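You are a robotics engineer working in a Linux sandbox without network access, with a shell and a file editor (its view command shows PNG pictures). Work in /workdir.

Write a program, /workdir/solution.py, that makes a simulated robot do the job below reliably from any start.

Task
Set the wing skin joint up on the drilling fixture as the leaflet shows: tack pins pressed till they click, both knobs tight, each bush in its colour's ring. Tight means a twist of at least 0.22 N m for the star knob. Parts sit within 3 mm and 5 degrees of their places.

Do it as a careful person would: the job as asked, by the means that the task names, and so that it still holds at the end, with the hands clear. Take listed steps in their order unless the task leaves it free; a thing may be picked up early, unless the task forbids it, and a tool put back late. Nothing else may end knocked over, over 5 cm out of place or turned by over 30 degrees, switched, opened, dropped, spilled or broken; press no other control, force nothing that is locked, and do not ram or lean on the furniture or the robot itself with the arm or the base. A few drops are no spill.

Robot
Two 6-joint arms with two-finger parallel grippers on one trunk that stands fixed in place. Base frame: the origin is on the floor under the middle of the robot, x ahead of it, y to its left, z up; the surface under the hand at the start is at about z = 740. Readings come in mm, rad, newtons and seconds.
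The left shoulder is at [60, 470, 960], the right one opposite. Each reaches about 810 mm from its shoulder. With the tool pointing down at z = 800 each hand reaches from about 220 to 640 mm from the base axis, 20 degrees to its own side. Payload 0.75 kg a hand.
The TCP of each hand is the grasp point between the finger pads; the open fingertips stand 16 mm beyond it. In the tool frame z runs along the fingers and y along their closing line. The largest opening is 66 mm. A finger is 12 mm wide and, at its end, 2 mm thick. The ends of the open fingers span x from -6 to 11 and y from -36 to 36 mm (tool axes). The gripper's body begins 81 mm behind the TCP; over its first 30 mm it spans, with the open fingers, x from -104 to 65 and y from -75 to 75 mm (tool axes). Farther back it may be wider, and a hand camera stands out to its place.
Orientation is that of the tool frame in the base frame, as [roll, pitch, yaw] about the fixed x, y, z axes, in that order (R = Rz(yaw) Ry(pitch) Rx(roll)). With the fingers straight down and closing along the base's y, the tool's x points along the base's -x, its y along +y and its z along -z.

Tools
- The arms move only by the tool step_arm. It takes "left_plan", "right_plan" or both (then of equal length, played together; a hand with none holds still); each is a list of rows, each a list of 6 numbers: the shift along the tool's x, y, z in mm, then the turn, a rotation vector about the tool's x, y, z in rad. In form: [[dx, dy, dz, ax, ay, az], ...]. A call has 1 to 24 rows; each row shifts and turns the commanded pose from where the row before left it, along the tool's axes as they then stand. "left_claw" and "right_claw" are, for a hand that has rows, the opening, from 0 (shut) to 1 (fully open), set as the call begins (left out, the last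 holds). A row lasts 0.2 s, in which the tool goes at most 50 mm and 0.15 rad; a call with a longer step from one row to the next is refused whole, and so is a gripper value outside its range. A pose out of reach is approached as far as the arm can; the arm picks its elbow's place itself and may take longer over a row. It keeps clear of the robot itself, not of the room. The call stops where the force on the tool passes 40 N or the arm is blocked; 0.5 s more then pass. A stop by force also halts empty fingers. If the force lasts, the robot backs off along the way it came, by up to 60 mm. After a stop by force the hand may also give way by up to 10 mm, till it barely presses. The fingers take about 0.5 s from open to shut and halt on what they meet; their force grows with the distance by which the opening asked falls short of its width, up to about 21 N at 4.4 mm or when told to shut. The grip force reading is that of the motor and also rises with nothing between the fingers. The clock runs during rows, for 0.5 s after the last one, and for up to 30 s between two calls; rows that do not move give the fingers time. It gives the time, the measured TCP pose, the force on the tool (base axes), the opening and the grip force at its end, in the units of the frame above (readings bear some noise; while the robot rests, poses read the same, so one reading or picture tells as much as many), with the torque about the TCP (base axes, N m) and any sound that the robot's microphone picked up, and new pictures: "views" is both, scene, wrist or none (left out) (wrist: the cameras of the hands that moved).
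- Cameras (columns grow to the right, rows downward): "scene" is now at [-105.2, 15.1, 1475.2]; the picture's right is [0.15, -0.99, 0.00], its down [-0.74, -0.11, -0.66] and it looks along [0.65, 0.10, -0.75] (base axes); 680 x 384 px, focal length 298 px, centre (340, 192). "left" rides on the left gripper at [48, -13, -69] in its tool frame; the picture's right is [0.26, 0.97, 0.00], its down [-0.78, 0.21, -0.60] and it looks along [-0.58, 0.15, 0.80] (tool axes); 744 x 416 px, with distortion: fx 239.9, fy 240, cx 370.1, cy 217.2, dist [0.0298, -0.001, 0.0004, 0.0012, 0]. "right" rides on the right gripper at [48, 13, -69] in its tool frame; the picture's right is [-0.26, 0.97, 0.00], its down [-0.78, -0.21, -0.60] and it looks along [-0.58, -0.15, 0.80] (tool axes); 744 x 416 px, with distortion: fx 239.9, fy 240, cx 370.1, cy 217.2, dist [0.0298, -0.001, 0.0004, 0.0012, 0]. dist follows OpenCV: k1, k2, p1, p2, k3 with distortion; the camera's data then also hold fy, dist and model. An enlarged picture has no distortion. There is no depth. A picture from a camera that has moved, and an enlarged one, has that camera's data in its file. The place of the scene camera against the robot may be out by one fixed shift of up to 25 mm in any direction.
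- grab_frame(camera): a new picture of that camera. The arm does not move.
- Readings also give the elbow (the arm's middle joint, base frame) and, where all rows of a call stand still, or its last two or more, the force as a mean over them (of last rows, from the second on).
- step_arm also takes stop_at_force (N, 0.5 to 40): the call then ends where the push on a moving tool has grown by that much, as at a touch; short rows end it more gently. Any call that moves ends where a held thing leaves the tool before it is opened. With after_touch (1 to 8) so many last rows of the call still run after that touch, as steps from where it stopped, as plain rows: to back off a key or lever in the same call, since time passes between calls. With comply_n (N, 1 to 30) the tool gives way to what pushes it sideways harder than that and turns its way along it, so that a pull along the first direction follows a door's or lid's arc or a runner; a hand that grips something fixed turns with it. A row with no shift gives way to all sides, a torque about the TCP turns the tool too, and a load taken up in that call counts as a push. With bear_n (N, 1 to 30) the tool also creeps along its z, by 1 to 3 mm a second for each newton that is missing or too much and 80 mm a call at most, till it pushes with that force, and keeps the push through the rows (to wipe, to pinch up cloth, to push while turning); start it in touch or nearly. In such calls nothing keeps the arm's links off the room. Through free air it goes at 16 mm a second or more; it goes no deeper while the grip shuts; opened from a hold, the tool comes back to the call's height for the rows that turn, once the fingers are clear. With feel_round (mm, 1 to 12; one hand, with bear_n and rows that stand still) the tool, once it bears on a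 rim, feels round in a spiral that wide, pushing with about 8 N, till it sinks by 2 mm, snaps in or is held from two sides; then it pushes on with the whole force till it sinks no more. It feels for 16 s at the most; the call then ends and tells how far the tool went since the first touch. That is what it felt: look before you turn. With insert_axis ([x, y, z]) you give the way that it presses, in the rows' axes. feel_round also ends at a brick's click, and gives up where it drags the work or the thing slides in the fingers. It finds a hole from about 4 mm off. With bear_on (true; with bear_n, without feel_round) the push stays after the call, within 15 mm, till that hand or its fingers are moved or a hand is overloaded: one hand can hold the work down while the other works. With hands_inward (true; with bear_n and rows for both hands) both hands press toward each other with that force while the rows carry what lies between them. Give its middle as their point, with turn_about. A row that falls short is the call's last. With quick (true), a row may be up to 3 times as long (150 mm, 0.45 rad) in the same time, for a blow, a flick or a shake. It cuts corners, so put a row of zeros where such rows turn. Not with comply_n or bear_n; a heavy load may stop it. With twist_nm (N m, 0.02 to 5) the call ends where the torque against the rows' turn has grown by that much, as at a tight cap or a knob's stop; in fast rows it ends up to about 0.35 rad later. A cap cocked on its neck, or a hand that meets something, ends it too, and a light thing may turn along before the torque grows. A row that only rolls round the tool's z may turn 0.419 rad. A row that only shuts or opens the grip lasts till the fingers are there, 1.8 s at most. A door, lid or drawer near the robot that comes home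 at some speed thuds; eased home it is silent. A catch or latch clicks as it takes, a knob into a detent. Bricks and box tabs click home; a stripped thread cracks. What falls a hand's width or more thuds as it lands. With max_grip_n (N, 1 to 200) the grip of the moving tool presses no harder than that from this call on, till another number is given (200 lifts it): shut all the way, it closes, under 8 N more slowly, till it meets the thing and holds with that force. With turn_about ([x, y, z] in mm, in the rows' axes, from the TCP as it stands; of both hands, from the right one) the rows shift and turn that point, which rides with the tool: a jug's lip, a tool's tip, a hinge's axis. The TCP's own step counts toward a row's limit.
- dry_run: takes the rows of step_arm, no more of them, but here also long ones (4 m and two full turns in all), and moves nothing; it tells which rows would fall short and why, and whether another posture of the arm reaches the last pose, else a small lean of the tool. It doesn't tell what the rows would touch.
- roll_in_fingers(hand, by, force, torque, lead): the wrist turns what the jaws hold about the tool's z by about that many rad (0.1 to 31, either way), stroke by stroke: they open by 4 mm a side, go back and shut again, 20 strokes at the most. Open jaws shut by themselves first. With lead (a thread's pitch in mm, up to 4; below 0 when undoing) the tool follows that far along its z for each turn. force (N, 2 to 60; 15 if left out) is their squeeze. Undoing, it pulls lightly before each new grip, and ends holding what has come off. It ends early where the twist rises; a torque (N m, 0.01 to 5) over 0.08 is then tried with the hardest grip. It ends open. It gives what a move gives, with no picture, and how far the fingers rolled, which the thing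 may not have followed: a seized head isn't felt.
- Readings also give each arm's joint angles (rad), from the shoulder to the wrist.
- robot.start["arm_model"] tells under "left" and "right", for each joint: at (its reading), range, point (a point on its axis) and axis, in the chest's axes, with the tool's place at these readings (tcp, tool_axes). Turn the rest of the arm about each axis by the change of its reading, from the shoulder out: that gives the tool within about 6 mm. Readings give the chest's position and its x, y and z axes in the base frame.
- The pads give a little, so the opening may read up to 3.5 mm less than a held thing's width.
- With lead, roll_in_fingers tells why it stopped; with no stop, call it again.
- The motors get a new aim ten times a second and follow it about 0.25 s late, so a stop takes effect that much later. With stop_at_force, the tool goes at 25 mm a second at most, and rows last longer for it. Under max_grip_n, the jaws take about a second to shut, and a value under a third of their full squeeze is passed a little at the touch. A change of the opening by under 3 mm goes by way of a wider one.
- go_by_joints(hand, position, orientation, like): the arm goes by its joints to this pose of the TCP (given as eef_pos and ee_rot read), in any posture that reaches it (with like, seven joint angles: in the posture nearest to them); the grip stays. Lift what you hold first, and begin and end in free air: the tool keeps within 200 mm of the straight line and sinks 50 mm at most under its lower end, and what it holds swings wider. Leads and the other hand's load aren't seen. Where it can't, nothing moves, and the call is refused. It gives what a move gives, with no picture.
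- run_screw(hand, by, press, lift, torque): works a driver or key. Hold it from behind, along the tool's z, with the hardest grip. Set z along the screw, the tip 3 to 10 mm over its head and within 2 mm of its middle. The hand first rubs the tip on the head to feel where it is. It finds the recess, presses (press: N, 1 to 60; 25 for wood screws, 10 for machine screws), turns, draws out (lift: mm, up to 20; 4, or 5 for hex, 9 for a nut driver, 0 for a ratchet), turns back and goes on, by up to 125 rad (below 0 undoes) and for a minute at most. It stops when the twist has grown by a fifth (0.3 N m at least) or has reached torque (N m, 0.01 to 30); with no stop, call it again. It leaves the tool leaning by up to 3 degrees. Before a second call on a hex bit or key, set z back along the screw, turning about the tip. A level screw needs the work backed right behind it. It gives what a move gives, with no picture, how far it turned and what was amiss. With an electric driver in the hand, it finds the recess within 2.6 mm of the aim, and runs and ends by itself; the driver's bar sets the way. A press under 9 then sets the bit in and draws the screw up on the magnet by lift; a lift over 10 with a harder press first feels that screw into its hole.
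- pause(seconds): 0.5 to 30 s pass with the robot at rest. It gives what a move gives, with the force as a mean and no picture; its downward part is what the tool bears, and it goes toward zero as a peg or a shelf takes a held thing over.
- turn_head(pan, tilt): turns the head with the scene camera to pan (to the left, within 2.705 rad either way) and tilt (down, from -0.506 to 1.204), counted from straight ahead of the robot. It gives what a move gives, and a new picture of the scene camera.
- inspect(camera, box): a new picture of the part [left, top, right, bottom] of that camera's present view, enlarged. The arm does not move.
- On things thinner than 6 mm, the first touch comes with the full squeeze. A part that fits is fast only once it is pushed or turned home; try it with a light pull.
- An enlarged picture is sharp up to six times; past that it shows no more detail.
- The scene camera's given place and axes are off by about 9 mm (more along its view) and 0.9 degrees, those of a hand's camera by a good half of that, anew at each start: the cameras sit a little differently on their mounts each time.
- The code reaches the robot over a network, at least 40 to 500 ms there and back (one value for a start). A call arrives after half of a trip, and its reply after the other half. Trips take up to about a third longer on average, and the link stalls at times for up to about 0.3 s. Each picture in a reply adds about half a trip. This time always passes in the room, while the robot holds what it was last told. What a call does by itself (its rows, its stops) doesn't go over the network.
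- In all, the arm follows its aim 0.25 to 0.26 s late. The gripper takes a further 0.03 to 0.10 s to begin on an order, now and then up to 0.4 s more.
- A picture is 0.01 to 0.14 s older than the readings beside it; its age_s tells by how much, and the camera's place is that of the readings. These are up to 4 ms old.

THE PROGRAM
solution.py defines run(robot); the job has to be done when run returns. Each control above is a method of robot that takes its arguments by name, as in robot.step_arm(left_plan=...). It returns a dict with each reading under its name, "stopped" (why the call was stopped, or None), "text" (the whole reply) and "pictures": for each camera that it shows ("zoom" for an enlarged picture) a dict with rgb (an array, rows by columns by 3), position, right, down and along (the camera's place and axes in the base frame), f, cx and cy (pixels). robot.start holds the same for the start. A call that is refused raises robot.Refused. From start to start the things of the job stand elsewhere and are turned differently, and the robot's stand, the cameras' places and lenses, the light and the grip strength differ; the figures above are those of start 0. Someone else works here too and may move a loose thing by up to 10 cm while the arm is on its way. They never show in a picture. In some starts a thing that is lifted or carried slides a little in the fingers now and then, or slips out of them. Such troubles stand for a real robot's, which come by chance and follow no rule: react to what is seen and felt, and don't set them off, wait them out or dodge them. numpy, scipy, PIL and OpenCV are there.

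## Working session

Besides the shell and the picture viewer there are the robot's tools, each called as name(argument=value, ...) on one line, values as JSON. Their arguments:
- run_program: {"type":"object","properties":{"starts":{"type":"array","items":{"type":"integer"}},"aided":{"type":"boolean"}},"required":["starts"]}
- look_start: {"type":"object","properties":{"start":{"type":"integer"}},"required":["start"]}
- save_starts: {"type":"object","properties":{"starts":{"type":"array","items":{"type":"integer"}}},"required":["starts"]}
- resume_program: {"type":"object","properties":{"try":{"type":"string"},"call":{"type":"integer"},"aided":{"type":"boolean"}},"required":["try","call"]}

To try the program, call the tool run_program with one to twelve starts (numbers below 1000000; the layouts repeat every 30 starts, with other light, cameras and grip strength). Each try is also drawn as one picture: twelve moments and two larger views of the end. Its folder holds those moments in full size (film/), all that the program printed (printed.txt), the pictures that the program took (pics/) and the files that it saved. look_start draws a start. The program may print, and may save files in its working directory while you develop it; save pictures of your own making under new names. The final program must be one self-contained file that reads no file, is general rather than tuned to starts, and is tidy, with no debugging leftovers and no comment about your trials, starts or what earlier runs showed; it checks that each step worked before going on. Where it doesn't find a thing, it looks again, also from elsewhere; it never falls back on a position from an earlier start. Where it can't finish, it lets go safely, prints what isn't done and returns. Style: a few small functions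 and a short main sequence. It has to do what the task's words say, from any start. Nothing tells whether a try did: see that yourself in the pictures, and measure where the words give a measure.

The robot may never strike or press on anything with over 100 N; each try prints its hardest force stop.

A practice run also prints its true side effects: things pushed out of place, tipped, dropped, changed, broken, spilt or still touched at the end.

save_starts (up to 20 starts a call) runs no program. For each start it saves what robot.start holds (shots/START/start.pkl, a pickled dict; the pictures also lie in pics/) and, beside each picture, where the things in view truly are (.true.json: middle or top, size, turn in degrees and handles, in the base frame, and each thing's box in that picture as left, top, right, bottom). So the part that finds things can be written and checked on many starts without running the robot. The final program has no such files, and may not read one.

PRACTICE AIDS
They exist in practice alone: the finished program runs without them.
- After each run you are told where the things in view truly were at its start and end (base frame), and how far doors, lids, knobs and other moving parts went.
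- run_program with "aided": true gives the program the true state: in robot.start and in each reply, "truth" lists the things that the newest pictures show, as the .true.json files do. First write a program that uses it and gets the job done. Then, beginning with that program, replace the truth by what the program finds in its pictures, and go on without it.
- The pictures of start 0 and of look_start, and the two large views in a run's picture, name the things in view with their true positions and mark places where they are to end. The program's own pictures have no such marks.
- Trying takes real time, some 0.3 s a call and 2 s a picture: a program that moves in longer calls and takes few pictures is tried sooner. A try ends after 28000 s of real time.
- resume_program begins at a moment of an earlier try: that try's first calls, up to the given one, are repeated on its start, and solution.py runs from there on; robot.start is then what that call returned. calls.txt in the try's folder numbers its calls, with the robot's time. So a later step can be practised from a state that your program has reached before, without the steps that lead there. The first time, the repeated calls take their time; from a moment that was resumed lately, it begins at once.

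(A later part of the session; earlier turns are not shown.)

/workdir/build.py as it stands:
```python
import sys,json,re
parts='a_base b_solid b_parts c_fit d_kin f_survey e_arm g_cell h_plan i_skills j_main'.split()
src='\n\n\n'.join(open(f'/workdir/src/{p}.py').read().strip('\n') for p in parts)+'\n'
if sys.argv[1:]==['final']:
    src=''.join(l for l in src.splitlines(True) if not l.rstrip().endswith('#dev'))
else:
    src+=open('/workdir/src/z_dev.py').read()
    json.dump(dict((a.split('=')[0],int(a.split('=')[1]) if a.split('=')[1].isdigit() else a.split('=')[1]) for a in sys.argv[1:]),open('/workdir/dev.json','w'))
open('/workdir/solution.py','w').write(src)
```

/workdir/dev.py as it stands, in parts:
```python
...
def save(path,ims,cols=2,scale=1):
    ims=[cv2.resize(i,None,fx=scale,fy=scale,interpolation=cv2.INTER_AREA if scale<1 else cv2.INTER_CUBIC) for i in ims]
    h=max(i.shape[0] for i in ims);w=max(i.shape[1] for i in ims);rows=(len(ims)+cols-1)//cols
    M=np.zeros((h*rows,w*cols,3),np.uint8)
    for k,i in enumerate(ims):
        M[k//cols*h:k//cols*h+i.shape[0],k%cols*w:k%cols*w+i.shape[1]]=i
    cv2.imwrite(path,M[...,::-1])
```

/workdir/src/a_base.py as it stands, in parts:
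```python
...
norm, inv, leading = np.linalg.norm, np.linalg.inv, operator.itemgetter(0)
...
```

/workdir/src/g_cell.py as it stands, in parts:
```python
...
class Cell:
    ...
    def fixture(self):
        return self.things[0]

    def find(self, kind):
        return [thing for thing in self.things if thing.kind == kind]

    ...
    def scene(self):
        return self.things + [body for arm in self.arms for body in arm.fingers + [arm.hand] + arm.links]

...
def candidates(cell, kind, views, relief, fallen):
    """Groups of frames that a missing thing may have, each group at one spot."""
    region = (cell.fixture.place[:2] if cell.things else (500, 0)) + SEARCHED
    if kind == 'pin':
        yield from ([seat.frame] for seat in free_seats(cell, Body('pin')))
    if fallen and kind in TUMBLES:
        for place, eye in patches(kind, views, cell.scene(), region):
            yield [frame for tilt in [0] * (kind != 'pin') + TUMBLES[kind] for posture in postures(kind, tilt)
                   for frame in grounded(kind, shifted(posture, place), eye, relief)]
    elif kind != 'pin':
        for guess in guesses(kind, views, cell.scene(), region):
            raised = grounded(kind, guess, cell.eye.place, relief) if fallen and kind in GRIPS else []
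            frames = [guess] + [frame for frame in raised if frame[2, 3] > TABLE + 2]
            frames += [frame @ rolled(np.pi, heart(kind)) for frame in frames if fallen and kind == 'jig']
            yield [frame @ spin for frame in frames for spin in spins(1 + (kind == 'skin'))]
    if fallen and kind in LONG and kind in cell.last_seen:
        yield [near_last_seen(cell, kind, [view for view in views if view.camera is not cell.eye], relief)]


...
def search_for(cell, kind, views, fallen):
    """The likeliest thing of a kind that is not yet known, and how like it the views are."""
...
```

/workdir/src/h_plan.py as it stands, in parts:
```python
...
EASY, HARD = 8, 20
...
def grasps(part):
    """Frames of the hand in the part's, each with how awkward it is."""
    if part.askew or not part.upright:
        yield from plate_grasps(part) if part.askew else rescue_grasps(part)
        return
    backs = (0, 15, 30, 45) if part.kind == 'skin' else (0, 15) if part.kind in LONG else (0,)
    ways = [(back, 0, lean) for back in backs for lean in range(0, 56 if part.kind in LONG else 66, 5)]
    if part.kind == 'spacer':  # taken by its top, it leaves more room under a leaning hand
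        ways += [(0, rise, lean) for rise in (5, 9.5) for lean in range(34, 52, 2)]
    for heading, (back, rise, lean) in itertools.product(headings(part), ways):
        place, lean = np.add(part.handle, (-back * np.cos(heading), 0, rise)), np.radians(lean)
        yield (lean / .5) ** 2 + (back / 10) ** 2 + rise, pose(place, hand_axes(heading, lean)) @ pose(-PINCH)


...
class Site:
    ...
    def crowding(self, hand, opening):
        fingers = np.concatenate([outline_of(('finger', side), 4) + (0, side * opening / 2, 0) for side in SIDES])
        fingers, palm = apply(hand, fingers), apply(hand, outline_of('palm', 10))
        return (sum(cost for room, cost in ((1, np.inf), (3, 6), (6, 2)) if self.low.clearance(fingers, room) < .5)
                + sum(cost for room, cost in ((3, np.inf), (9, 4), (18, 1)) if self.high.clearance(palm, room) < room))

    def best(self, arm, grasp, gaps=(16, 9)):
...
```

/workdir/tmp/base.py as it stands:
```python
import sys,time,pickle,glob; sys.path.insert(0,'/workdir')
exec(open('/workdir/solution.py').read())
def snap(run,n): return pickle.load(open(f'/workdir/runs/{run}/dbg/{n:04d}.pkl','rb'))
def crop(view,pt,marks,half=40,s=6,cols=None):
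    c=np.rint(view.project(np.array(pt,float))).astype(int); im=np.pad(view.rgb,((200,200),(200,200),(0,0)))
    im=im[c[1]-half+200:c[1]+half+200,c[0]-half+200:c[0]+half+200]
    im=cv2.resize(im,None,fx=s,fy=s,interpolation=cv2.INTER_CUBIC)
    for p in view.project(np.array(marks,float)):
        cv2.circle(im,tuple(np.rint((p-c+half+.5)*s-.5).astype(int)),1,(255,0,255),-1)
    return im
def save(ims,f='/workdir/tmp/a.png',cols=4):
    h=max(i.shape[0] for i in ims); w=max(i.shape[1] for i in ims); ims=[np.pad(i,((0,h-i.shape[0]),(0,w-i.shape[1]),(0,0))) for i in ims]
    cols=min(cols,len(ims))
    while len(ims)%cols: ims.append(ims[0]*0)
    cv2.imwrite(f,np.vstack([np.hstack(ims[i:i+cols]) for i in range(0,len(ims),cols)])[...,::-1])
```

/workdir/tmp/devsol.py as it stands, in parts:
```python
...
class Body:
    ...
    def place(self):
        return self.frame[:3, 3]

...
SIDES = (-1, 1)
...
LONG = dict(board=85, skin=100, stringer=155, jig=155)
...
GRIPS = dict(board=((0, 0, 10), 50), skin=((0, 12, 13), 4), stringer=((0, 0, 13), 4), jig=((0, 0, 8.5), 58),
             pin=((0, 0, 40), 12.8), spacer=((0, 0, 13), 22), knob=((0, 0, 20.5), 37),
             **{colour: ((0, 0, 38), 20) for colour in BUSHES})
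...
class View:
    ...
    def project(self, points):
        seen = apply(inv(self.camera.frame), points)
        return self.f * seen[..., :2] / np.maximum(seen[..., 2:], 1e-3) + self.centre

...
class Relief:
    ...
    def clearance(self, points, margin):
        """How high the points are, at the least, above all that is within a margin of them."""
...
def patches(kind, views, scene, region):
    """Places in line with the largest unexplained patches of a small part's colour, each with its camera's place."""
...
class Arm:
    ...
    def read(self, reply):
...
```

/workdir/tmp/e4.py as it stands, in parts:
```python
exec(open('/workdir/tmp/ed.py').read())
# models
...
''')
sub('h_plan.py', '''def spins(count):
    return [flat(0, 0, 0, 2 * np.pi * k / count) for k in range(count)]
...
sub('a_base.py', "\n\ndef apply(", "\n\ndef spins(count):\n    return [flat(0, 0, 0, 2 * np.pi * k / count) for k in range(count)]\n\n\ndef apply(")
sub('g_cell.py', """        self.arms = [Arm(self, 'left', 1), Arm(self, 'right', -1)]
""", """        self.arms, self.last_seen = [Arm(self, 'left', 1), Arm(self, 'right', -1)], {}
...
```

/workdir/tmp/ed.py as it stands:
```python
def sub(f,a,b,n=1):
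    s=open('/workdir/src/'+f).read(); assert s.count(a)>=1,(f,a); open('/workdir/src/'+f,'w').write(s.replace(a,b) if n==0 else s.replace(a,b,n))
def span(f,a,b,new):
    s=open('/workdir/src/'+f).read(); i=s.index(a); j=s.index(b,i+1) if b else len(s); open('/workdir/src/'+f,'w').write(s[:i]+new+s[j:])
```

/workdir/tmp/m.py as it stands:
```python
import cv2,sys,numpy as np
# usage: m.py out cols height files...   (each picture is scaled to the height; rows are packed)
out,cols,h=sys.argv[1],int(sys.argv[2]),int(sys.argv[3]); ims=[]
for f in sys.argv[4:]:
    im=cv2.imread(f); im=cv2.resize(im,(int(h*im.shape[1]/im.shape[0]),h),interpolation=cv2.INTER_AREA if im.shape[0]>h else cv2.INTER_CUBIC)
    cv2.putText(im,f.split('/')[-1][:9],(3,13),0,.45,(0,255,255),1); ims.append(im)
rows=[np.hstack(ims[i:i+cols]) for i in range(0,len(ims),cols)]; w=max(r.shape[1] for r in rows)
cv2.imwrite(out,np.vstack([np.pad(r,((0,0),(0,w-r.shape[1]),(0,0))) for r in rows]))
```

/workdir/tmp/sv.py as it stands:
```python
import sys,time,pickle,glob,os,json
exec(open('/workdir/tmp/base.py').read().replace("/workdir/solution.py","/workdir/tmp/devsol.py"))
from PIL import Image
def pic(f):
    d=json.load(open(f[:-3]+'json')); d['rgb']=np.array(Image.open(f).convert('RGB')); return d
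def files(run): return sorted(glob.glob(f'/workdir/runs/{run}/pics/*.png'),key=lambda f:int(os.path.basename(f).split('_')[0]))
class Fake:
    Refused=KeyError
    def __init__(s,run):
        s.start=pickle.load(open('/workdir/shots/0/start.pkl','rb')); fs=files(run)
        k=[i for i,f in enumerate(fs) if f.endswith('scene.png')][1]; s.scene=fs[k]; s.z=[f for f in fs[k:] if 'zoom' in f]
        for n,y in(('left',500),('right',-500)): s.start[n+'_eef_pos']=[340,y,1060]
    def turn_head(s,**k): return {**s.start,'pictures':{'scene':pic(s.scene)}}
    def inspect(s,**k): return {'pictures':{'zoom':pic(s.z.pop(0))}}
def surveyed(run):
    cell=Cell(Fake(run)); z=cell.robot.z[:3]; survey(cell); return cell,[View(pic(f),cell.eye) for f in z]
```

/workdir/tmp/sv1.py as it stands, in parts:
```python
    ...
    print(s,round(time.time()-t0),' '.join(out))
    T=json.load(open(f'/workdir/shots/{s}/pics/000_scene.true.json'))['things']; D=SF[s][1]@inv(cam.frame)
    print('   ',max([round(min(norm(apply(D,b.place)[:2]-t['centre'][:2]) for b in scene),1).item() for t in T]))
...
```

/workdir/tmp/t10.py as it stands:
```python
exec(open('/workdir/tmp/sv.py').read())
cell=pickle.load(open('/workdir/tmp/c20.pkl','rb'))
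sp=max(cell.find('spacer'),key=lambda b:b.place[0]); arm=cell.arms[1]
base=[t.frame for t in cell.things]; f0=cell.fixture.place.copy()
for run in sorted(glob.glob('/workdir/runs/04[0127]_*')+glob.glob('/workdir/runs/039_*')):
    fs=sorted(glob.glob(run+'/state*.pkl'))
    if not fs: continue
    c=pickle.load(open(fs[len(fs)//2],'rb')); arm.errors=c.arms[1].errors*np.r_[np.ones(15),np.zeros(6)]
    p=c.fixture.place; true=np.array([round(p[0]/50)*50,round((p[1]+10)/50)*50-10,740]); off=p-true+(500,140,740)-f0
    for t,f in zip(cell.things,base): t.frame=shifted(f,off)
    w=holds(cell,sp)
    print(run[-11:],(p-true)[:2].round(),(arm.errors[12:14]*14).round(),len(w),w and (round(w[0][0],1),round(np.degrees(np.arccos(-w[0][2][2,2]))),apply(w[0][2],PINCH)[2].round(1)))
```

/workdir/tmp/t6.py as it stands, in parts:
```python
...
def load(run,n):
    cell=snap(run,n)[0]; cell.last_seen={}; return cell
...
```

```bash
cd /workdir && cat > tmp/e.py <<'EOF'
exec(open('/workdir/tmp/ed.py').read())
sub('h_plan.py', """        return (sum(cost for room, cost in ((1, np.inf), (3, 6), (6, 2)) if self.low.clearance(fingers, room) < .5)
                + sum(cost for room, cost in ((3, np.inf), (9, 4), (18, 1)) if self.high.clearance(palm, room) < room))
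""", """        tight = [(0, np.inf), (3, HARD)] if self.part.kind == 'spacer' and self.part.upright else [(3, np.inf)]
        return (sum(cost for room, cost in ((1, np.inf), (3, 6), (6, 2)) if self.low.clearance(fingers, room) < .5)
                + sum(cost for room, cost in tight + [(9, 4), (18, 1)] if self.high.clearance(palm, room) < room))
""")
sub('h_plan.py', "for rise in (5, 9.5) for lean in range(34, 52, 2)]", "for rise in (5, 10) for lean in range(34, 52, 2)]")
EOF
python tmp/e.py; python build.py && cp solution.py tmp/devsol.py && python build.py final; OMP_NUM_THREADS=1 python tmp/t10.py; OMP_NUM_THREADS=1 python tmp/pl.py 20; cat tmp/pl.out
```

```text
039_start14 [-6. -2.] [-1. -3.] 7 (np.float64(26.3), 42, np.float64(23.0))
039_start15 [-7.  4.] [-5.  5.] 6 (np.float64(27.0), 42, np.float64(23.0))
/039_start8 [2. 7.] [9. 6.] 8 (np.float64(24.1), 42, np.float64(23.0))
/039_start9 [-7. -6.] [-15. -11.] 1 (np.float64(53.1), 44, np.float64(23.0))
040_start12 [  2. -11.] [-16.  -9.] 0 []
040_start17 [5. 1.] [2. 0.] 2 (np.float64(32.6), 42, np.float64(23.0))
040_start18 [-3.  3.] [-2. -0.] 5 (np.float64(28.5), 42, np.float64(23.0))
040_start19 [ 2. 23.] [20. 14.] 14 (np.float64(20.8), 38, np.float64(18.0))
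041_start12 [  2. -11.] [-17.  -7.] 0 []
041_start33 [ 11. -11.] [ 2. -9.] 2 (np.float64(36.3), 42, np.float64(23.0))
041_start34 [ 2. -0.] [ 8. -0.] 8 (np.float64(24.2), 42, np.float64(23.0))
041_start40 [7. 0.] [ 5. -5.] 2 (np.float64(32.3), 42, np.float64(23.0))
042_start35 [-8.  7.] [-9.  6.] 5 (np.float64(29.5), 42, np.float64(23.0))
042_start36 [-7. -1.] [-15.   5.] 2 (np.float64(32.5), 42, np.float64(23.0))
042_start37 [ 14. -12.] [ 20. -11.] 8 (np.float64(24.7), 42, np.float64(23.0))
042_start41 [-1. 11.] [7. 9.] 8 (np.float64(24.4), 42, np.float64(23.0))
047_start68 [ 5. -3.] [14. -9.] 9 (np.float64(23.4), 42, np.float64(23.0))
047_start69 [1. 5.] [-11.   3.] 1 (np.float64(55.9), 44, np.float64(23.0))
047_start74 [9. 1.] [19. -3.] 9 (np.float64(24.2), 42, np.float64(23.0))
047_start75 [-19.   4.] [-10.  -2.] 8 (np.float64(24.2), 42, np.float64(23.0))
start 20 [505. 142.] board:1l0b0 skin:2l20b0 skin:1l15b0 stringer:0l0b0 spacer*[340,,-8]:0r0 pin*[340,,-8]:0r0 pin:0l5 pin*[340,,-8]:0r0 pin:0l5 pin:7r40 pin:3r30 spacer:1r25 yellow*[,415,-158]:4r40 spacer*[340,142]:33r42 spacer:0l0 jig*[340,,52]:1r15b0 jig:0l5b0 knob:4r25 knob:0l0 yellow:5l45 yellow:7l50 blue:5l35 blue*[340,,-8]:0r0 blue:1l15 white*[340,,-8]:0r0 white:0l5 white*[340,,-8]:3r30 white:0l5 33
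```

```bash
cd /workdir && python - <<'EOF'
import glob,os,time
for r in sorted(glob.glob('runs/048_*')+glob.glob('runs/042_*')):
    fs=sorted(glob.glob(r+'/pics/*.png'),key=lambda f:int(os.path.basename(f).split('_')[0]))
    n=[int(os.path.basename(f).split('_')[0]) for f in fs]; t=[os.path.getmtime(f) for f in fs]
    print(r,len(fs),n[-1],time.strftime('%H:%M',time.gmtime(t[0])),time.strftime('%H:%M',time.gmtime(t[-1])),[round((t[i]-t[0])/60) for i in range(0,len(fs),40)], time.strftime('%H:%M',time.gmtime(os.path.getmtime(r+'/film.png'))))
EOF
cat tmp/pl.out; ps aux | grep pl.py | head -3
```

```text
start 24 [555. -61.] stringer*[515,389]:3l30b0 board*[390,,-1]:1l10b0 board:7r35b0 skin*[390,,-1]:0l10b0 skin:40r40b15 skin*[390,,29]:7l10b0 skin:1r20b0 stringer*[390,,-1]:0l10b0 stringer:7r30b15 spacer*[390,,-1]:1r5 pin*[390,,-1]:0r10 pin:4l45 pin:5r40 pin:1r15 pin:0r5 spacer:0r10 spacer*[390,,-1]:1r5 spacer:1l20 jig:8r30b0 knob:1r15 knob:3l20 yellow:0r15 yellow:3r40 blue:4r30 blue:2r20 white:2r25 white:3r30 28
start 25 [493.  30.] blue*[,328,-360]:7r40 board:5l25b0 skin*[403,300]:0l0b0 skin:13l35b15 skin:1l15b0 stringer:2l25b0 spacer*[328,,,0]:0r0 pin*[328,,,0]:0r0 pin:0l5 pin*[328,,,0]:0r0 pin:0l0 pin:1r15 pin:0r10 spacer:0r5 spacer*[328,,,0]:0r0 spacer:0l0 jig:10r30b15 knob:1r0 knob:1l0 yellow:1r25 yellow:8r50 blue:4r40 blue:3r25 white:2r30 white:5r35 29
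start 26 [501. 100.] yellow*[366,400]:5l35 board:2l10b0 skin:4l20b0 skin:2l0b0 stringer:1l10b0 spacer*[336,,10]:0r0 pin*[336,,10]:0r5 pin:0l0 pin*[336,,10]:0r5 pin:0l0 pin:4r25 pin:2r25 spacer:1r15 spacer*[336,,10]:1r0 spacer:0l0 jig*[336,,10]:1r15b0 jig:1l10b0 knob:1r15 knob:0l0 yellow:1l15 yellow*[336,,10]:0r5 yellow:0l5 blue*[336,,10]:0r5 blue:0l0 blue:7r45 white:6r45 white*[336,,10]:0r5 white:1l10 28
start 27 [508. -60.] blue*[,528,-660]:23r55 board:26l40b15 stringer*[343,390]:2l15b0 skin*[343,,,0]:1l0b0 skin:7r35b15 skin*[343,,,0]:3l0b0 skin:0r10b0 stringer*[343,,,0]:1l0b0 stringer:2r25b0 pin:6r40 pin:3r30 pin:0r5 pin:0r0 spacer:0r0 spacer*[343,,,0]:1r0 spacer:0l10 jig:2r20b0 knob:0r0 knob:10l50 yellow:2r30 yellow:3r40 blue:1r25 blue:1r10 white:1r15 white:2r35 38
start 28 [497. -78.] board*[332,192]:0l0b0 board:18r40b15 stringer*[332,372]:3l20b0 skin*[332,,12]:3l0b0 skin:3r30b0 skin:6l35b15 stringer*[332,,12]:1l0b0 stringer:1r15b0 pin:4r35 pin:3r25 pin:0r0 pin:0r0 spacer:0r0 spacer*[332,,12]:1r0 spacer:0l10 jig:1r15b0 knob:0r0 knob:1l15 yellow:0r0 yellow:3r25 blue:1r20 blue:1r5 white:0r10 white:2r30 31
start 29 [508. -57.] stringer*[468,483]:1l15b0 board*[343,,,3]:0l0b0 board:2r25b0 skin*[343,,,3]:0l5b0 skin:7r35b15 skin*[343,,,3]:3l5b0 skin:0r10b0 stringer*[343,,,3]:0l0b0 stringer:2r25b0 pin:6r40 pin:4r35 pin:0r5 pin:0r0 spacer:0r0 spacer*[343,,,3]:0r0 spacer:0l10 jig:2r20b0 knob:1r0 knob:1l10 yellow:0r5 yellow:3r30 blue:2r25 blue:1r10 white:1r15 white:1r20 27
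agent     6535  0.0  0.0   4320  2640 ?        S    15:05   0:00 grep pl.pyTraceback (most recent call last):
  File "<stdin>", line 5, in <module>
IndexError: list index out of range
```

```bash
cd /workdir && python - <<'EOF'
import glob,os,time
for r in sorted(glob.glob('runs/048_*')):
    fs=sorted(glob.glob(r+'/pics/*.png'),key=lambda f:int(os.path.basename(f).split('_')[0]))
    n=[int(os.path.basename(f).split('_')[0]) for f in fs]; t=[os.path.getmtime(f) for f in fs]
    print(r,len(fs),n[-1],time.strftime('%H:%M',time.gmtime(t[0])),time.strftime('%H:%M',time.gmtime(t[-1])),[(n[i],round((t[i]-t[0])/60)) for i in range(0,len(fs),40)], time.strftime('%H:%M',time.gmtime(os.path.getmtime(r+'/film.png'))))
    L=[l.split() for l in open(r+'/calls.txt') if l[0].isdigit()]
    d=[(float(b[1])-float(a[1]),b[0],b[3]) for a,b in zip(L,L[1:])]
    print('  long gaps',[(round(x),n,k) for x,n,k in d if x>14][:30])
EOF
for r in runs/042_*; do tail -1 $r/out.txt | cut -c1-30; done; df -h /workdir | tail -1; free -m | head -2; awk 'length>120' solution.py; grep -c "#dev" solution.py; mkdir -p old/v11 && cp src/*.py old/v11/ && cp solution.py old/v11/final_candidate.py; diff old/v10/final_candidate.py solution.py
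```

```text
runs/048_start20 140 500 00:00 00:00 [(0, 0), (146, 0), (307, 0), (481, 0)] 00:00
  long gaps [(17, '120', 'step_arm'), (18, '124', 'step_arm'), (18, '128', 'step_arm')]
runs/048_start21 241 1167 00:00 00:00 [(0, 0), (157, 0), (321, 0), (512, 0), (740, 0), (979, 0), (1167, 0)] 00:00
  long gaps [(15, '297', 'step_arm'), (20, '358', 'step_arm'), (18, '360', 'step_arm'), (18, '703', 'step_arm'), (19, '1048', 'step_arm')]
runs/048_start22 286 1020 00:00 00:00 [(0, 0), (167, 0), (319, 0), (490, 0), (666, 0), (859, 0), (937, 0), (1015, 0)] 00:00
  long gaps [(16, '398', 'step_arm'), (17, '517', 'step_arm'), (17, '606', 'step_arm')]
runs/048_start23 171 867 00:00 00:00 [(0, 0), (153, 0), (325, 0), (512, 0), (818, 0)] 00:00
  long gaps [(18, '75', 'step_arm'), (17, '419', 'step_arm')]
 896   2412  1836 released whi
 656   1540  1241 find jig 0.0
 947   2367  1833 released whi
 866   2231  1742 released whi
/dev/vda        252G   21G   62G  25% /
               total        used        free      shared  buff/cache   available
Mem:            3984         362        3393          13         486        3622
0
21c21,22
< BENCH = np.array([230., 630.])
---
> BENCH = np.array([230., 630.])  # how far from the fixture things can safely be left
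> SEARCHED = np.array([(-263., -650.), (380., 650.)])  # where around the fixture things are looked for
1126c1127
<     region = (cell.fixture.place[:2] if cell.things else (500, 0)) + np.array([-BENCH - 10, BENCH + (150, 10)])
---
>     region = (cell.fixture.place[:2] if cell.things else (500, 0)) + SEARCHED
1331,1335c1332,1338
<     for heading in headings(part):
<         for back in (0, 15, 30, 45) if part.kind == 'skin' else (0, 15) if part.kind in LONG else (0,):
<             for lean in np.radians(np.arange(0, 56 if part.kind in LONG else 66, 5)):
<                 place = np.add(part.handle, (-back * np.cos(heading), 0, 0))
<                 yield (lean / .5) ** 2 + (back / 10) ** 2, pose(place, hand_axes(heading, lean)) @ pose(-PINCH)
---
>     backs = (0, 15, 30, 45) if part.kind == 'skin' else (0, 15) if part.kind in LONG else (0,)
>     ways = [(back, 0, lean) for back in backs for lean in range(0, 56 if part.kind in LONG else 66, 5)]
>     if part.kind == 'spacer':  # taken by its top, it leaves more room under a leaning hand
>         ways += [(0, rise, lean) for rise in (5, 10) for lean in range(34, 52, 2)]
>     for heading, (back, rise, lean) in itertools.product(headings(part), ways):
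>         place, lean = np.add(part.handle, (-back * np.cos(heading), 0, rise)), np.radians(lean)
>         yield (lean / .5) ** 2 + (back / 10) ** 2 + rise, pose(place, hand_axes(heading, lean)) @ pose(-PINCH)
1365a1369
>         tight = [(0, np.inf), (3, HARD)] if self.part.kind == 'spacer' and self.part.upright else [(3, np.inf)]
1367c1371
<                 + sum(cost for room, cost in ((3, np.inf), (9, 4), (18, 1)) if self.high.clearance(palm, room) < room))
---
>                 + sum(cost for room, cost in tight + [(9, 4), (18, 1)] if self.high.clearance(palm, room) < room))
1947a1952,1966
> def taking_among(cell, part, things):
>     """How awkward it would be to take a part up if just these things were on the bench."""
>     known, cell.things = cell.things, things
>     cost, cell.things = taking(cell, part), known
>     return cost
> 
> 
> def hindrances(cell, part):
>     """The movable things that keep the hands from a part."""
>     near = [thing for thing in movable(cell) if thing is not part and norm(thing.place - part.place) < 190]
>     others = [thing for thing in cell.things if thing not in near]
>     least = taking_among(cell, part, others)
>     return [thing for thing in near if taking_among(cell, part, others + [thing]) > least + HARD]
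> 
> 
1952,1955c1971
<         known, now = cell.things, taking(cell, part)
<         cell.things = known + stack
<         later, cell.things = taking(cell, part), known
<         if part.kind not in LONG and later > now + EASY:
---
>         if part.kind not in LONG and taking_among(cell, part, cell.things + stack) > taking(cell, part) + EASY:
1971a1988,1989
>     if hemmed_in and part.kind not in LONG:
>         return any(set_aside(cell, thing, [part, thing]) for thing in hindrances(cell, part))
```

```bash
cd /workdir && cat > tmp/t9.py <<'EOF'
exec(open('/workdir/tmp/sv.py').read())
note=lambda t:0
for run in sys.argv[1:]:
    cell,views=surveyed(run); s=int(run.split('start')[1])%30
    T=json.load(open(f'/workdir/shots/{s}/pics/000_scene.true.json'))['things']
    off=cell.find('jig')[0].place[:2]-[t for t in T if 'jig' in t['name']][0]['centre'][:2]
    worst=max(min(norm(b.place[:2]-off-t['centre'][:2]) for b in cell.things if b.kind in t['name']) for t in T)
    cell.view=lambda pts,arm=None: min(views,key=lambda v:norm(v.project(np.mean(pts,0))-v.size/2))
    out=[]
    for kind in ('blue','knob','white'):
        for fallen in (False,True):
            sc,b=search_for(cell,kind,views,fallen); out.append(f'{kind}{int(fallen)} {sc:.2f}'+(f'@{(b.middle-cell.fixture.place)[:2].round()}' if sc>.22 else ''))
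    print(run,len(cell.things),round(worst),[(b.place-cell.fixture.place)[:2].round() for b in cell.find('knob')],*out,flush=True)
EOF
(OMP_NUM_THREADS=1 python tmp/t9.py 048_start2{0,1,2,3} 050_start54 & OMP_NUM_THREADS=1 python tmp/t9.py 050_start5{5,6,7,8,9}; wait)
```

```text
048_start20 22 4 [array([-213.,  493.]), array([-196., -542.])] blue0 0.14 blue1 0.12 knob0 0.24@[-114. -654.] knob1 0.47@[-270.  623.] white0 0.00 white1 0.01
050_start55 22 15 [array([-228., -467.]), array([-189.,  486.])] blue0 0.00 blue1 0.19 knob0 0.19 knob1 0.16 white0 0.00 white1 0.03
050_start56 22 4 [array([  29., -530.]), array([-41., 481.])] blue0 0.12 blue1 0.05 knob0 0.17 knob1 0.00 white0 0.00 white1 0.01
048_start21 22 2 [array([  12., -537.]), array([-88., 398.])] blue0 0.00 blue1 0.00 knob0 0.11 knob1 0.18 white0 0.01 white1 0.06
048_start22 22 11 [array([-254.,  395.]), array([ -36., -450.])] blue0 0.07 blue1 0.05 knob0 0.19 knob1 0.17 white0 0.00 white1 0.15
050_start57 22 8 [array([231., 328.]), array([  65., -540.])] blue0 0.00 blue1 0.07 knob0 0.08 knob1 0.02 white0 0.00 white1 0.05
050_start58 22 4 [array([-60., 433.]), array([  37., -500.])] blue0 0.00 blue1 0.09 knob0 0.13 knob1 0.21 white0 0.02 white1 0.07
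048_start23 22 6 [array([-157., -333.]), array([-179.,  533.])] blue0 0.00 blue1 0.15 knob0 0.29@[-14. 136.] knob1 0.43@[-26. 124.] white0 0.14 white1 0.25@[-250. -648.]
050_start59 22 1 [array([-212., -341.]), array([-147.,  454.])] blue0 0.00 blue1 0.07 knob0 0.19 knob1 0.00 white0 0.00 white1 0.06
050_start54 22 3 [array([-217.,  459.]), array([  80., -566.])] blue0 0.00 blue1 0.14 knob0 0.12 knob1 0.03 white0 0.00 white1 0.08
```

```bash
cd /workdir && cat > tmp/e.py <<'EOF'
exec(open('/workdir/tmp/ed.py').read())
sub('g_cell.py', "in patches(kind, views, cell.scene(), region):", "in patches(kind, views, cell.scene(), region - np.outer(SIDES, (22, 10))):")
sub('g_cell.py', """    elif kind != 'pin':
        for guess in""", """    if kind != 'pin':
        for guess in""")
sub('g_cell.py', "if fallen and kind in GRIPS else []", "if fallen and kind in LONG else []")
EOF
python tmp/e.py; python build.py && cp solution.py tmp/devsol.py && python build.py final; cat >> tmp/t9.py <<'EOF'
    for b in cell.find('knob'):
        cell.things.remove(b); sc,n=search_for(cell,'knob',views,True); cell.things.append(b); print('   refind',round(sc,2),(n.place-b.place).round())
EOF
(OMP_NUM_THREADS=1 python tmp/t9.py 048_start20 & OMP_NUM_THREADS=1 python tmp/t9.py 048_start22; wait); awk 'length>120' solution.py; cp src/*.py old/v11/ && cp solution.py old/v11/final_candidate.py; grep -c "dev" solution.py
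```

```text
048_start22 22 11 [array([-254.,  395.]), array([ -36., -450.])] blue0 0.07 blue1 0.07 knob0 0.19 knob1 0.19 white0 0.00 white1 0.12
048_start20 22 4 [array([-213.,  493.]), array([-196., -542.])] blue0 0.14 blue1 0.14 knob0 0.24@[-114. -654.] knob1 0.24@[-114. -654.] white0 0.00 white1 0.01
   refind 0.67 [-0. -0.  0.]
   refind 0.73 [-0.  0.  0.]
   refind 0.82 [0. 0. 0.]
   refind 0.67 [-1.  0.  0.]
1
```

run_program(starts=[50,52,24,27])

```text
start 50: the program ran to its end; ended at 2574 s after 1043 calls; force stops 1, the hardest at 40 N; side effects: none; picture: runs/051_start50/film.png
truly, at the start (base frame, mm): backing board middle [340.0, 437.0, 748.0], turned -86.0 degrees; skin panel middle [623.0, 327.0, 752.0], turned 99.0 degrees; skin panel middle [518.0, 561.0, 752.0], turned -1.0 degrees; primed splice stringer middle [373.0, 153.0, 752.0], turned -88.0 degrees; drill jig bar middle [452.0, -93.0, 746.0], turned 3.0 degrees; blue slip bush middle [632.0, 102.0, 761.0], turned -111.0 degrees; blue slip bush middle [406.0, -358.0, 761.0], turned 29.0 degrees; yellow slip bush middle [675.0, -173.0, 761.0], turned -71.0 degrees; yellow slip bush middle [349.0, -172.0, 761.0], turned 12.0 degrees; white slip bush middle [562.0, -337.0, 761.0], turned 41.0 degrees; white slip bush middle [697.0, -289.0, 761.0], turned -126.0 degrees; brass spacer middle [720.0, -176.0, 752.0], turned -122.0 degrees; brass spacer middle [281.0, -317.0, 752.0], turned 127.0 degrees; copper tack pin middle [423.0, -220.0, 784.0], turned -90.0 degrees; copper tack pin middle [423.0, -270.0, 784.0], turned -90.0 degrees; copper tack pin middle [469.0, -220.0, 784.0], turned -90.0 degrees
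truly, at the end (base frame, mm): backing board middle [500.0, 139.0, 760.0], turned -90.0 degrees; skin panel middle [462.0, 140.0, 780.0], turned 90.0 degrees; skin panel middle [538.0, 140.0, 780.0], turned -90.0 degrees; primed splice stringer middle [500.0, 140.0, 784.0], turned -90.0 degrees; drill jig bar middle [500.0, 140.0, 806.0], turned 90.0 degrees; blue slip bush middle [485.0, 190.0, 805.0], turned -67.0 degrees; blue slip bush middle [517.0, 90.0, 805.0], turned 144.0 degrees; yellow slip bush middle [517.0, 190.0, 805.0], turned -26.0 degrees; yellow slip bush middle [484.0, 90.0, 805.0], turned -33.0 degrees; white slip bush middle [517.0, 140.0, 805.0], turned 158.0 degrees; white slip bush middle [484.0, 140.0, 805.0], turned -37.0 degrees; brass spacer middle [500.0, 294.0, 788.0], turned -77.0 degrees; brass spacer middle [501.0, -15.0, 788.0], turned 139.0 degrees; copper tack pin middle [479.0, 240.0, 788.0], turned -16.0 degrees; copper tack pin middle [521.0, 240.0, 789.0], turned -18.0 degrees; copper tack pin middle [521.0, 40.0, 789.0], turned -17.0 degrees
A knob is tight at 0.40 N m.
Mishap: no knob is to be seen.
A knob is tight at 0.46 N m.
Mishap: the left arm stopped: stopped in row 2 (left hand): the held thing left the tool; the commanded pose is now the measured one.
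The joint is set up.

start 52: the program ran to its end; ended at 3017 s after 1059 calls; force stops 0; side effects: none; picture: runs/051_start52/film.png
truly, at the start (base frame, mm): backing board middle [398.0, 474.0, 748.0], turned -92.0 degrees; skin panel middle [605.0, 308.0, 752.0], turned -5.0 degrees; skin panel middle [570.0, 463.0, 752.0], turned -10.0 degrees; primed splice stringer middle [412.0, 60.0, 752.0], turned 96.0 degrees; drill jig bar middle [552.0, -181.0, 746.0], turned -1.0 degrees; blue slip bush middle [378.0, -429.0, 761.0], turned -39.0 degrees; blue slip bush middle [707.0, -266.0, 761.0], turned 59.0 degrees; yellow slip bush middle [422.0, -454.0, 761.0], turned -8.0 degrees; yellow slip bush middle [645.0, -94.0, 761.0], turned 148.0 degrees; white slip bush middle [786.0, -314.0, 761.0], turned 95.0 degrees; white slip bush middle [759.0, -246.0, 761.0], turned -123.0 degrees; brass spacer middle [393.0, -283.0, 752.0], turned 61.0 degrees; brass spacer middle [596.0, -465.0, 752.0], turned -105.0 degrees; copper tack pin middle [462.0, -297.0, 784.0], turned -87.0 degrees; copper tack pin middle [465.0, -347.0, 784.0], turned -87.0 degrees; copper tack pin middle [508.0, -295.0, 784.0], turned -87.0 degrees
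truly, at the end (base frame, mm): backing board middle [550.0, 39.0, 760.0], turned -90.0 degrees; skin panel middle [588.0, 40.0, 780.0], turned -90.0 degrees; skin panel middle [512.0, 40.0, 780.0], turned 90.0 degrees; primed splice stringer middle [550.0, 40.0, 784.0], turned 90.0 degrees; drill jig bar middle [550.0, 40.0, 806.0], turned 90.0 degrees; blue slip bush middle [535.0, 89.0, 805.0], turned 6.0 degrees; blue slip bush middle [567.0, -10.0, 805.0], turned 69.0 degrees; yellow slip bush middle [566.0, 89.0, 805.0], turned 23.0 degrees; yellow slip bush middle [535.0, -10.0, 805.0], turned 162.0 degrees; white slip bush middle [567.0, 39.0, 805.0], turned 48.0 degrees; white slip bush middle [534.0, 40.0, 805.0], turned -112.0 degrees; brass spacer middle [550.0, 195.0, 788.0], turned 89.0 degrees; brass spacer middle [550.0, -116.0, 788.0], turned -91.0 degrees; copper tack pin middle [529.0, 140.0, 789.0], turned -64.0 degrees; copper tack pin middle [571.0, 140.0, 788.0], turned -44.0 degrees; copper tack pin middle [571.0, -60.0, 788.0], turned -102.0 degrees
A knob is tight at 0.42 N m.
A knob is tight at 0.48 N m.
The joint is set up.

start 24: the program ran to its end; ended at 2473 s after 984 calls; force stops 0; side effects: none; picture: runs/051_start24/film.png
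truly, at the start (base frame, mm): backing board middle [386.0, 216.0, 748.0], turned -86.0 degrees; skin panel middle [572.0, 189.0, 752.0], turned -9.0 degrees; skin panel middle [643.0, 418.0, 752.0], turned -46.0 degrees; primed splice stringer middle [402.0, -60.0, 752.0], turned -93.0 degrees; drill jig bar middle [508.0, -302.0, 746.0], turned 3.0 degrees; blue slip bush middle [350.0, -473.0, 761.0], turned -106.0 degrees; blue slip bush middle [400.0, -472.0, 761.0], turned -60.0 degrees; yellow slip bush middle [709.0, -549.0, 761.0], turned -47.0 degrees; yellow slip bush middle [635.0, -378.0, 761.0], turned -7.0 degrees; white slip bush middle [455.0, -559.0, 761.0], turned -155.0 degrees; white slip bush middle [526.0, -598.0, 761.0], turned 89.0 degrees; brass spacer middle [418.0, -378.0, 752.0], turned 119.0 degrees; brass spacer middle [340.0, -424.0, 752.0], turned 167.0 degrees; copper tack pin middle [465.0, -435.0, 784.0], turned -88.0 degrees; copper tack pin middle [467.0, -485.0, 784.0], turned -88.0 degrees; copper tack pin middle [511.0, -434.0, 784.0], turned -88.0 degrees
truly, at the end (base frame, mm): backing board middle [551.0, -59.0, 760.0], turned -90.0 degrees; skin panel middle [588.0, -60.0, 780.0], turned -90.0 degrees; skin panel middle [512.0, -60.0, 780.0], turned 90.0 degrees; primed splice stringer middle [551.0, -60.0, 784.0], turned -90.0 degrees; drill jig bar middle [550.0, -60.0, 806.0], turned 90.0 degrees; blue slip bush middle [567.0, -110.0, 805.0], turned -16.0 degrees; blue slip bush middle [535.0, -9.0, 805.0], turned 60.0 degrees; yellow slip bush middle [567.0, -10.0, 805.0], turned 30.0 degrees; yellow slip bush middle [534.0, -110.0, 805.0], turned 42.0 degrees; white slip bush middle [567.0, -60.0, 805.0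], turned -50.0 degrees; white slip bush middle [535.0, -59.0, 805.0], turned 179.0 degrees; brass spacer middle [551.0, -215.0, 788.0], turned 150.0 degrees; brass spacer middle [550.0, 95.0, 788.0], turned -75.0 degrees; copper tack pin middle [571.0, -160.0, 789.0], turned -27.0 degrees; copper tack pin middle [529.0, -160.0, 789.0], turned -44.0 degrees; copper tack pin middle [571.0, 40.0, 789.0], turned 31.0 degrees
A knob is tight at 0.40 N m.
A knob is tight at 0.48 N m.
The joint is set up.

start 27: the program ran to its end; ended at 2360 s after 900 calls; force stops 0; side effects: none; picture: runs/051_start27/film.png
truly, at the start (base frame, mm): backing board middle [341.0, 294.0, 748.0], turned -94.0 degrees; skin panel middle [553.0, 235.0, 752.0], turned -2.0 degrees; skin panel middle [459.0, 442.0, 752.0], turned 107.0 degrees; primed splice stringer middle [370.0, -46.0, 752.0], turned -85.0 degrees; drill jig bar middle [467.0, -320.0, 746.0], turned -1.0 degrees; blue slip bush middle [679.0, -57.0, 761.0], turned -45.0 degrees; blue slip bush middle [591.0, -249.0, 761.0], turned 159.0 degrees; yellow slip bush middle [695.0, -336.0, 761.0], turned -29.0 degrees; yellow slip bush middle [717.0, -297.0, 761.0], turned 92.0 degrees; white slip bush middle [464.0, -606.0, 761.0], turned -79.0 degrees; white slip bush middle [718.0, -535.0, 761.0], turned 40.0 degrees; brass spacer middle [318.0, -428.0, 752.0], turned -75.0 degrees; brass spacer middle [294.0, -485.0, 752.0], turned -61.0 degrees; copper tack pin middle [387.0, -421.0, 784.0], turned -94.0 degrees; copper tack pin middle [383.0, -471.0, 784.0], turned -94.0 degrees; copper tack pin middle [433.0, -425.0, 784.0], turned -94.0 degrees
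truly, at the end (base frame, mm): backing board middle [501.0, -61.0, 760.0], turned 90.0 degrees; skin panel middle [462.0, -60.0, 780.0], turned 90.0 degrees; skin panel middle [538.0, -60.0, 780.0], turned -90.0 degrees; primed splice stringer middle [501.0, -60.0, 784.0], turned -90.0 degrees; drill jig bar middle [500.0, -60.0, 806.0], turned 90.0 degrees; blue slip bush middle [517.0, -109.0, 805.0], turned 75.0 degrees; blue slip bush middle [485.0, -9.0, 805.0], turned 174.0 degrees; yellow slip bush middle [485.0, -110.0, 805.0], turned -30.0 degrees; yellow slip bush middle [516.0, -10.0, 805.0], turned 94.0 degrees; white slip bush middle [485.0, -59.0, 805.0], turned 11.0 degrees; white slip bush middle [517.0, -59.0, 805.0], turned 53.0 degrees; brass spacer middle [501.0, -215.0, 788.0], turned -60.0 degrees; brass spacer middle [499.0, 95.0, 788.0], turned 0.0 degrees; copper tack pin middle [521.0, -160.0, 789.0], turned -63.0 degrees; copper tack pin middle [479.0, -160.0, 788.0], turned -32.0 degrees; copper tack pin middle [521.0, 40.0, 788.0], turned 32.0 degrees
A knob is tight at 0.35 N m.
A knob is tight at 0.45 N m.
The joint is set up.
```

```bash
cd /workdir && cmp solution.py old/v11/final_candidate.py && python - <<'EOF'
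import glob,os,subprocess
fs=[sorted(glob.glob(f'runs/051_start{s}/pics/*.png'),key=lambda f:int(os.path.basename(f).split('_')[0]))[-1] for s in (50,52,24,27)]
fs+=[sorted(glob.glob(f'runs/048_start{s}/pics/*.png'),key=lambda f:int(os.path.basename(f).split('_')[0]))[-1] for s in (21,23)]
subprocess.run(['python','tmp/m.py','tmp/b.png','3','280']+fs)
from PIL import Image
ims=[Image.open(sorted(glob.glob(f'runs/{r}/film/*.png'))[-1]).convert('RGB') for r in ('051_start50','051_start52','051_start24','051_start27','048_start21','048_start23')]
w,h=ims[0].size; out=Image.new('RGB',(1500,840))
for i,im in enumerate(ims): out.paste(im.crop((int(w*.2),int(h*.3),int(w*.8),int(h*.7))).resize((750,280),Image.LANCZOS),(750*(i%2),280*(i//2)))
out.save('tmp/a.png')
EOF
```

```text
(no output)
```

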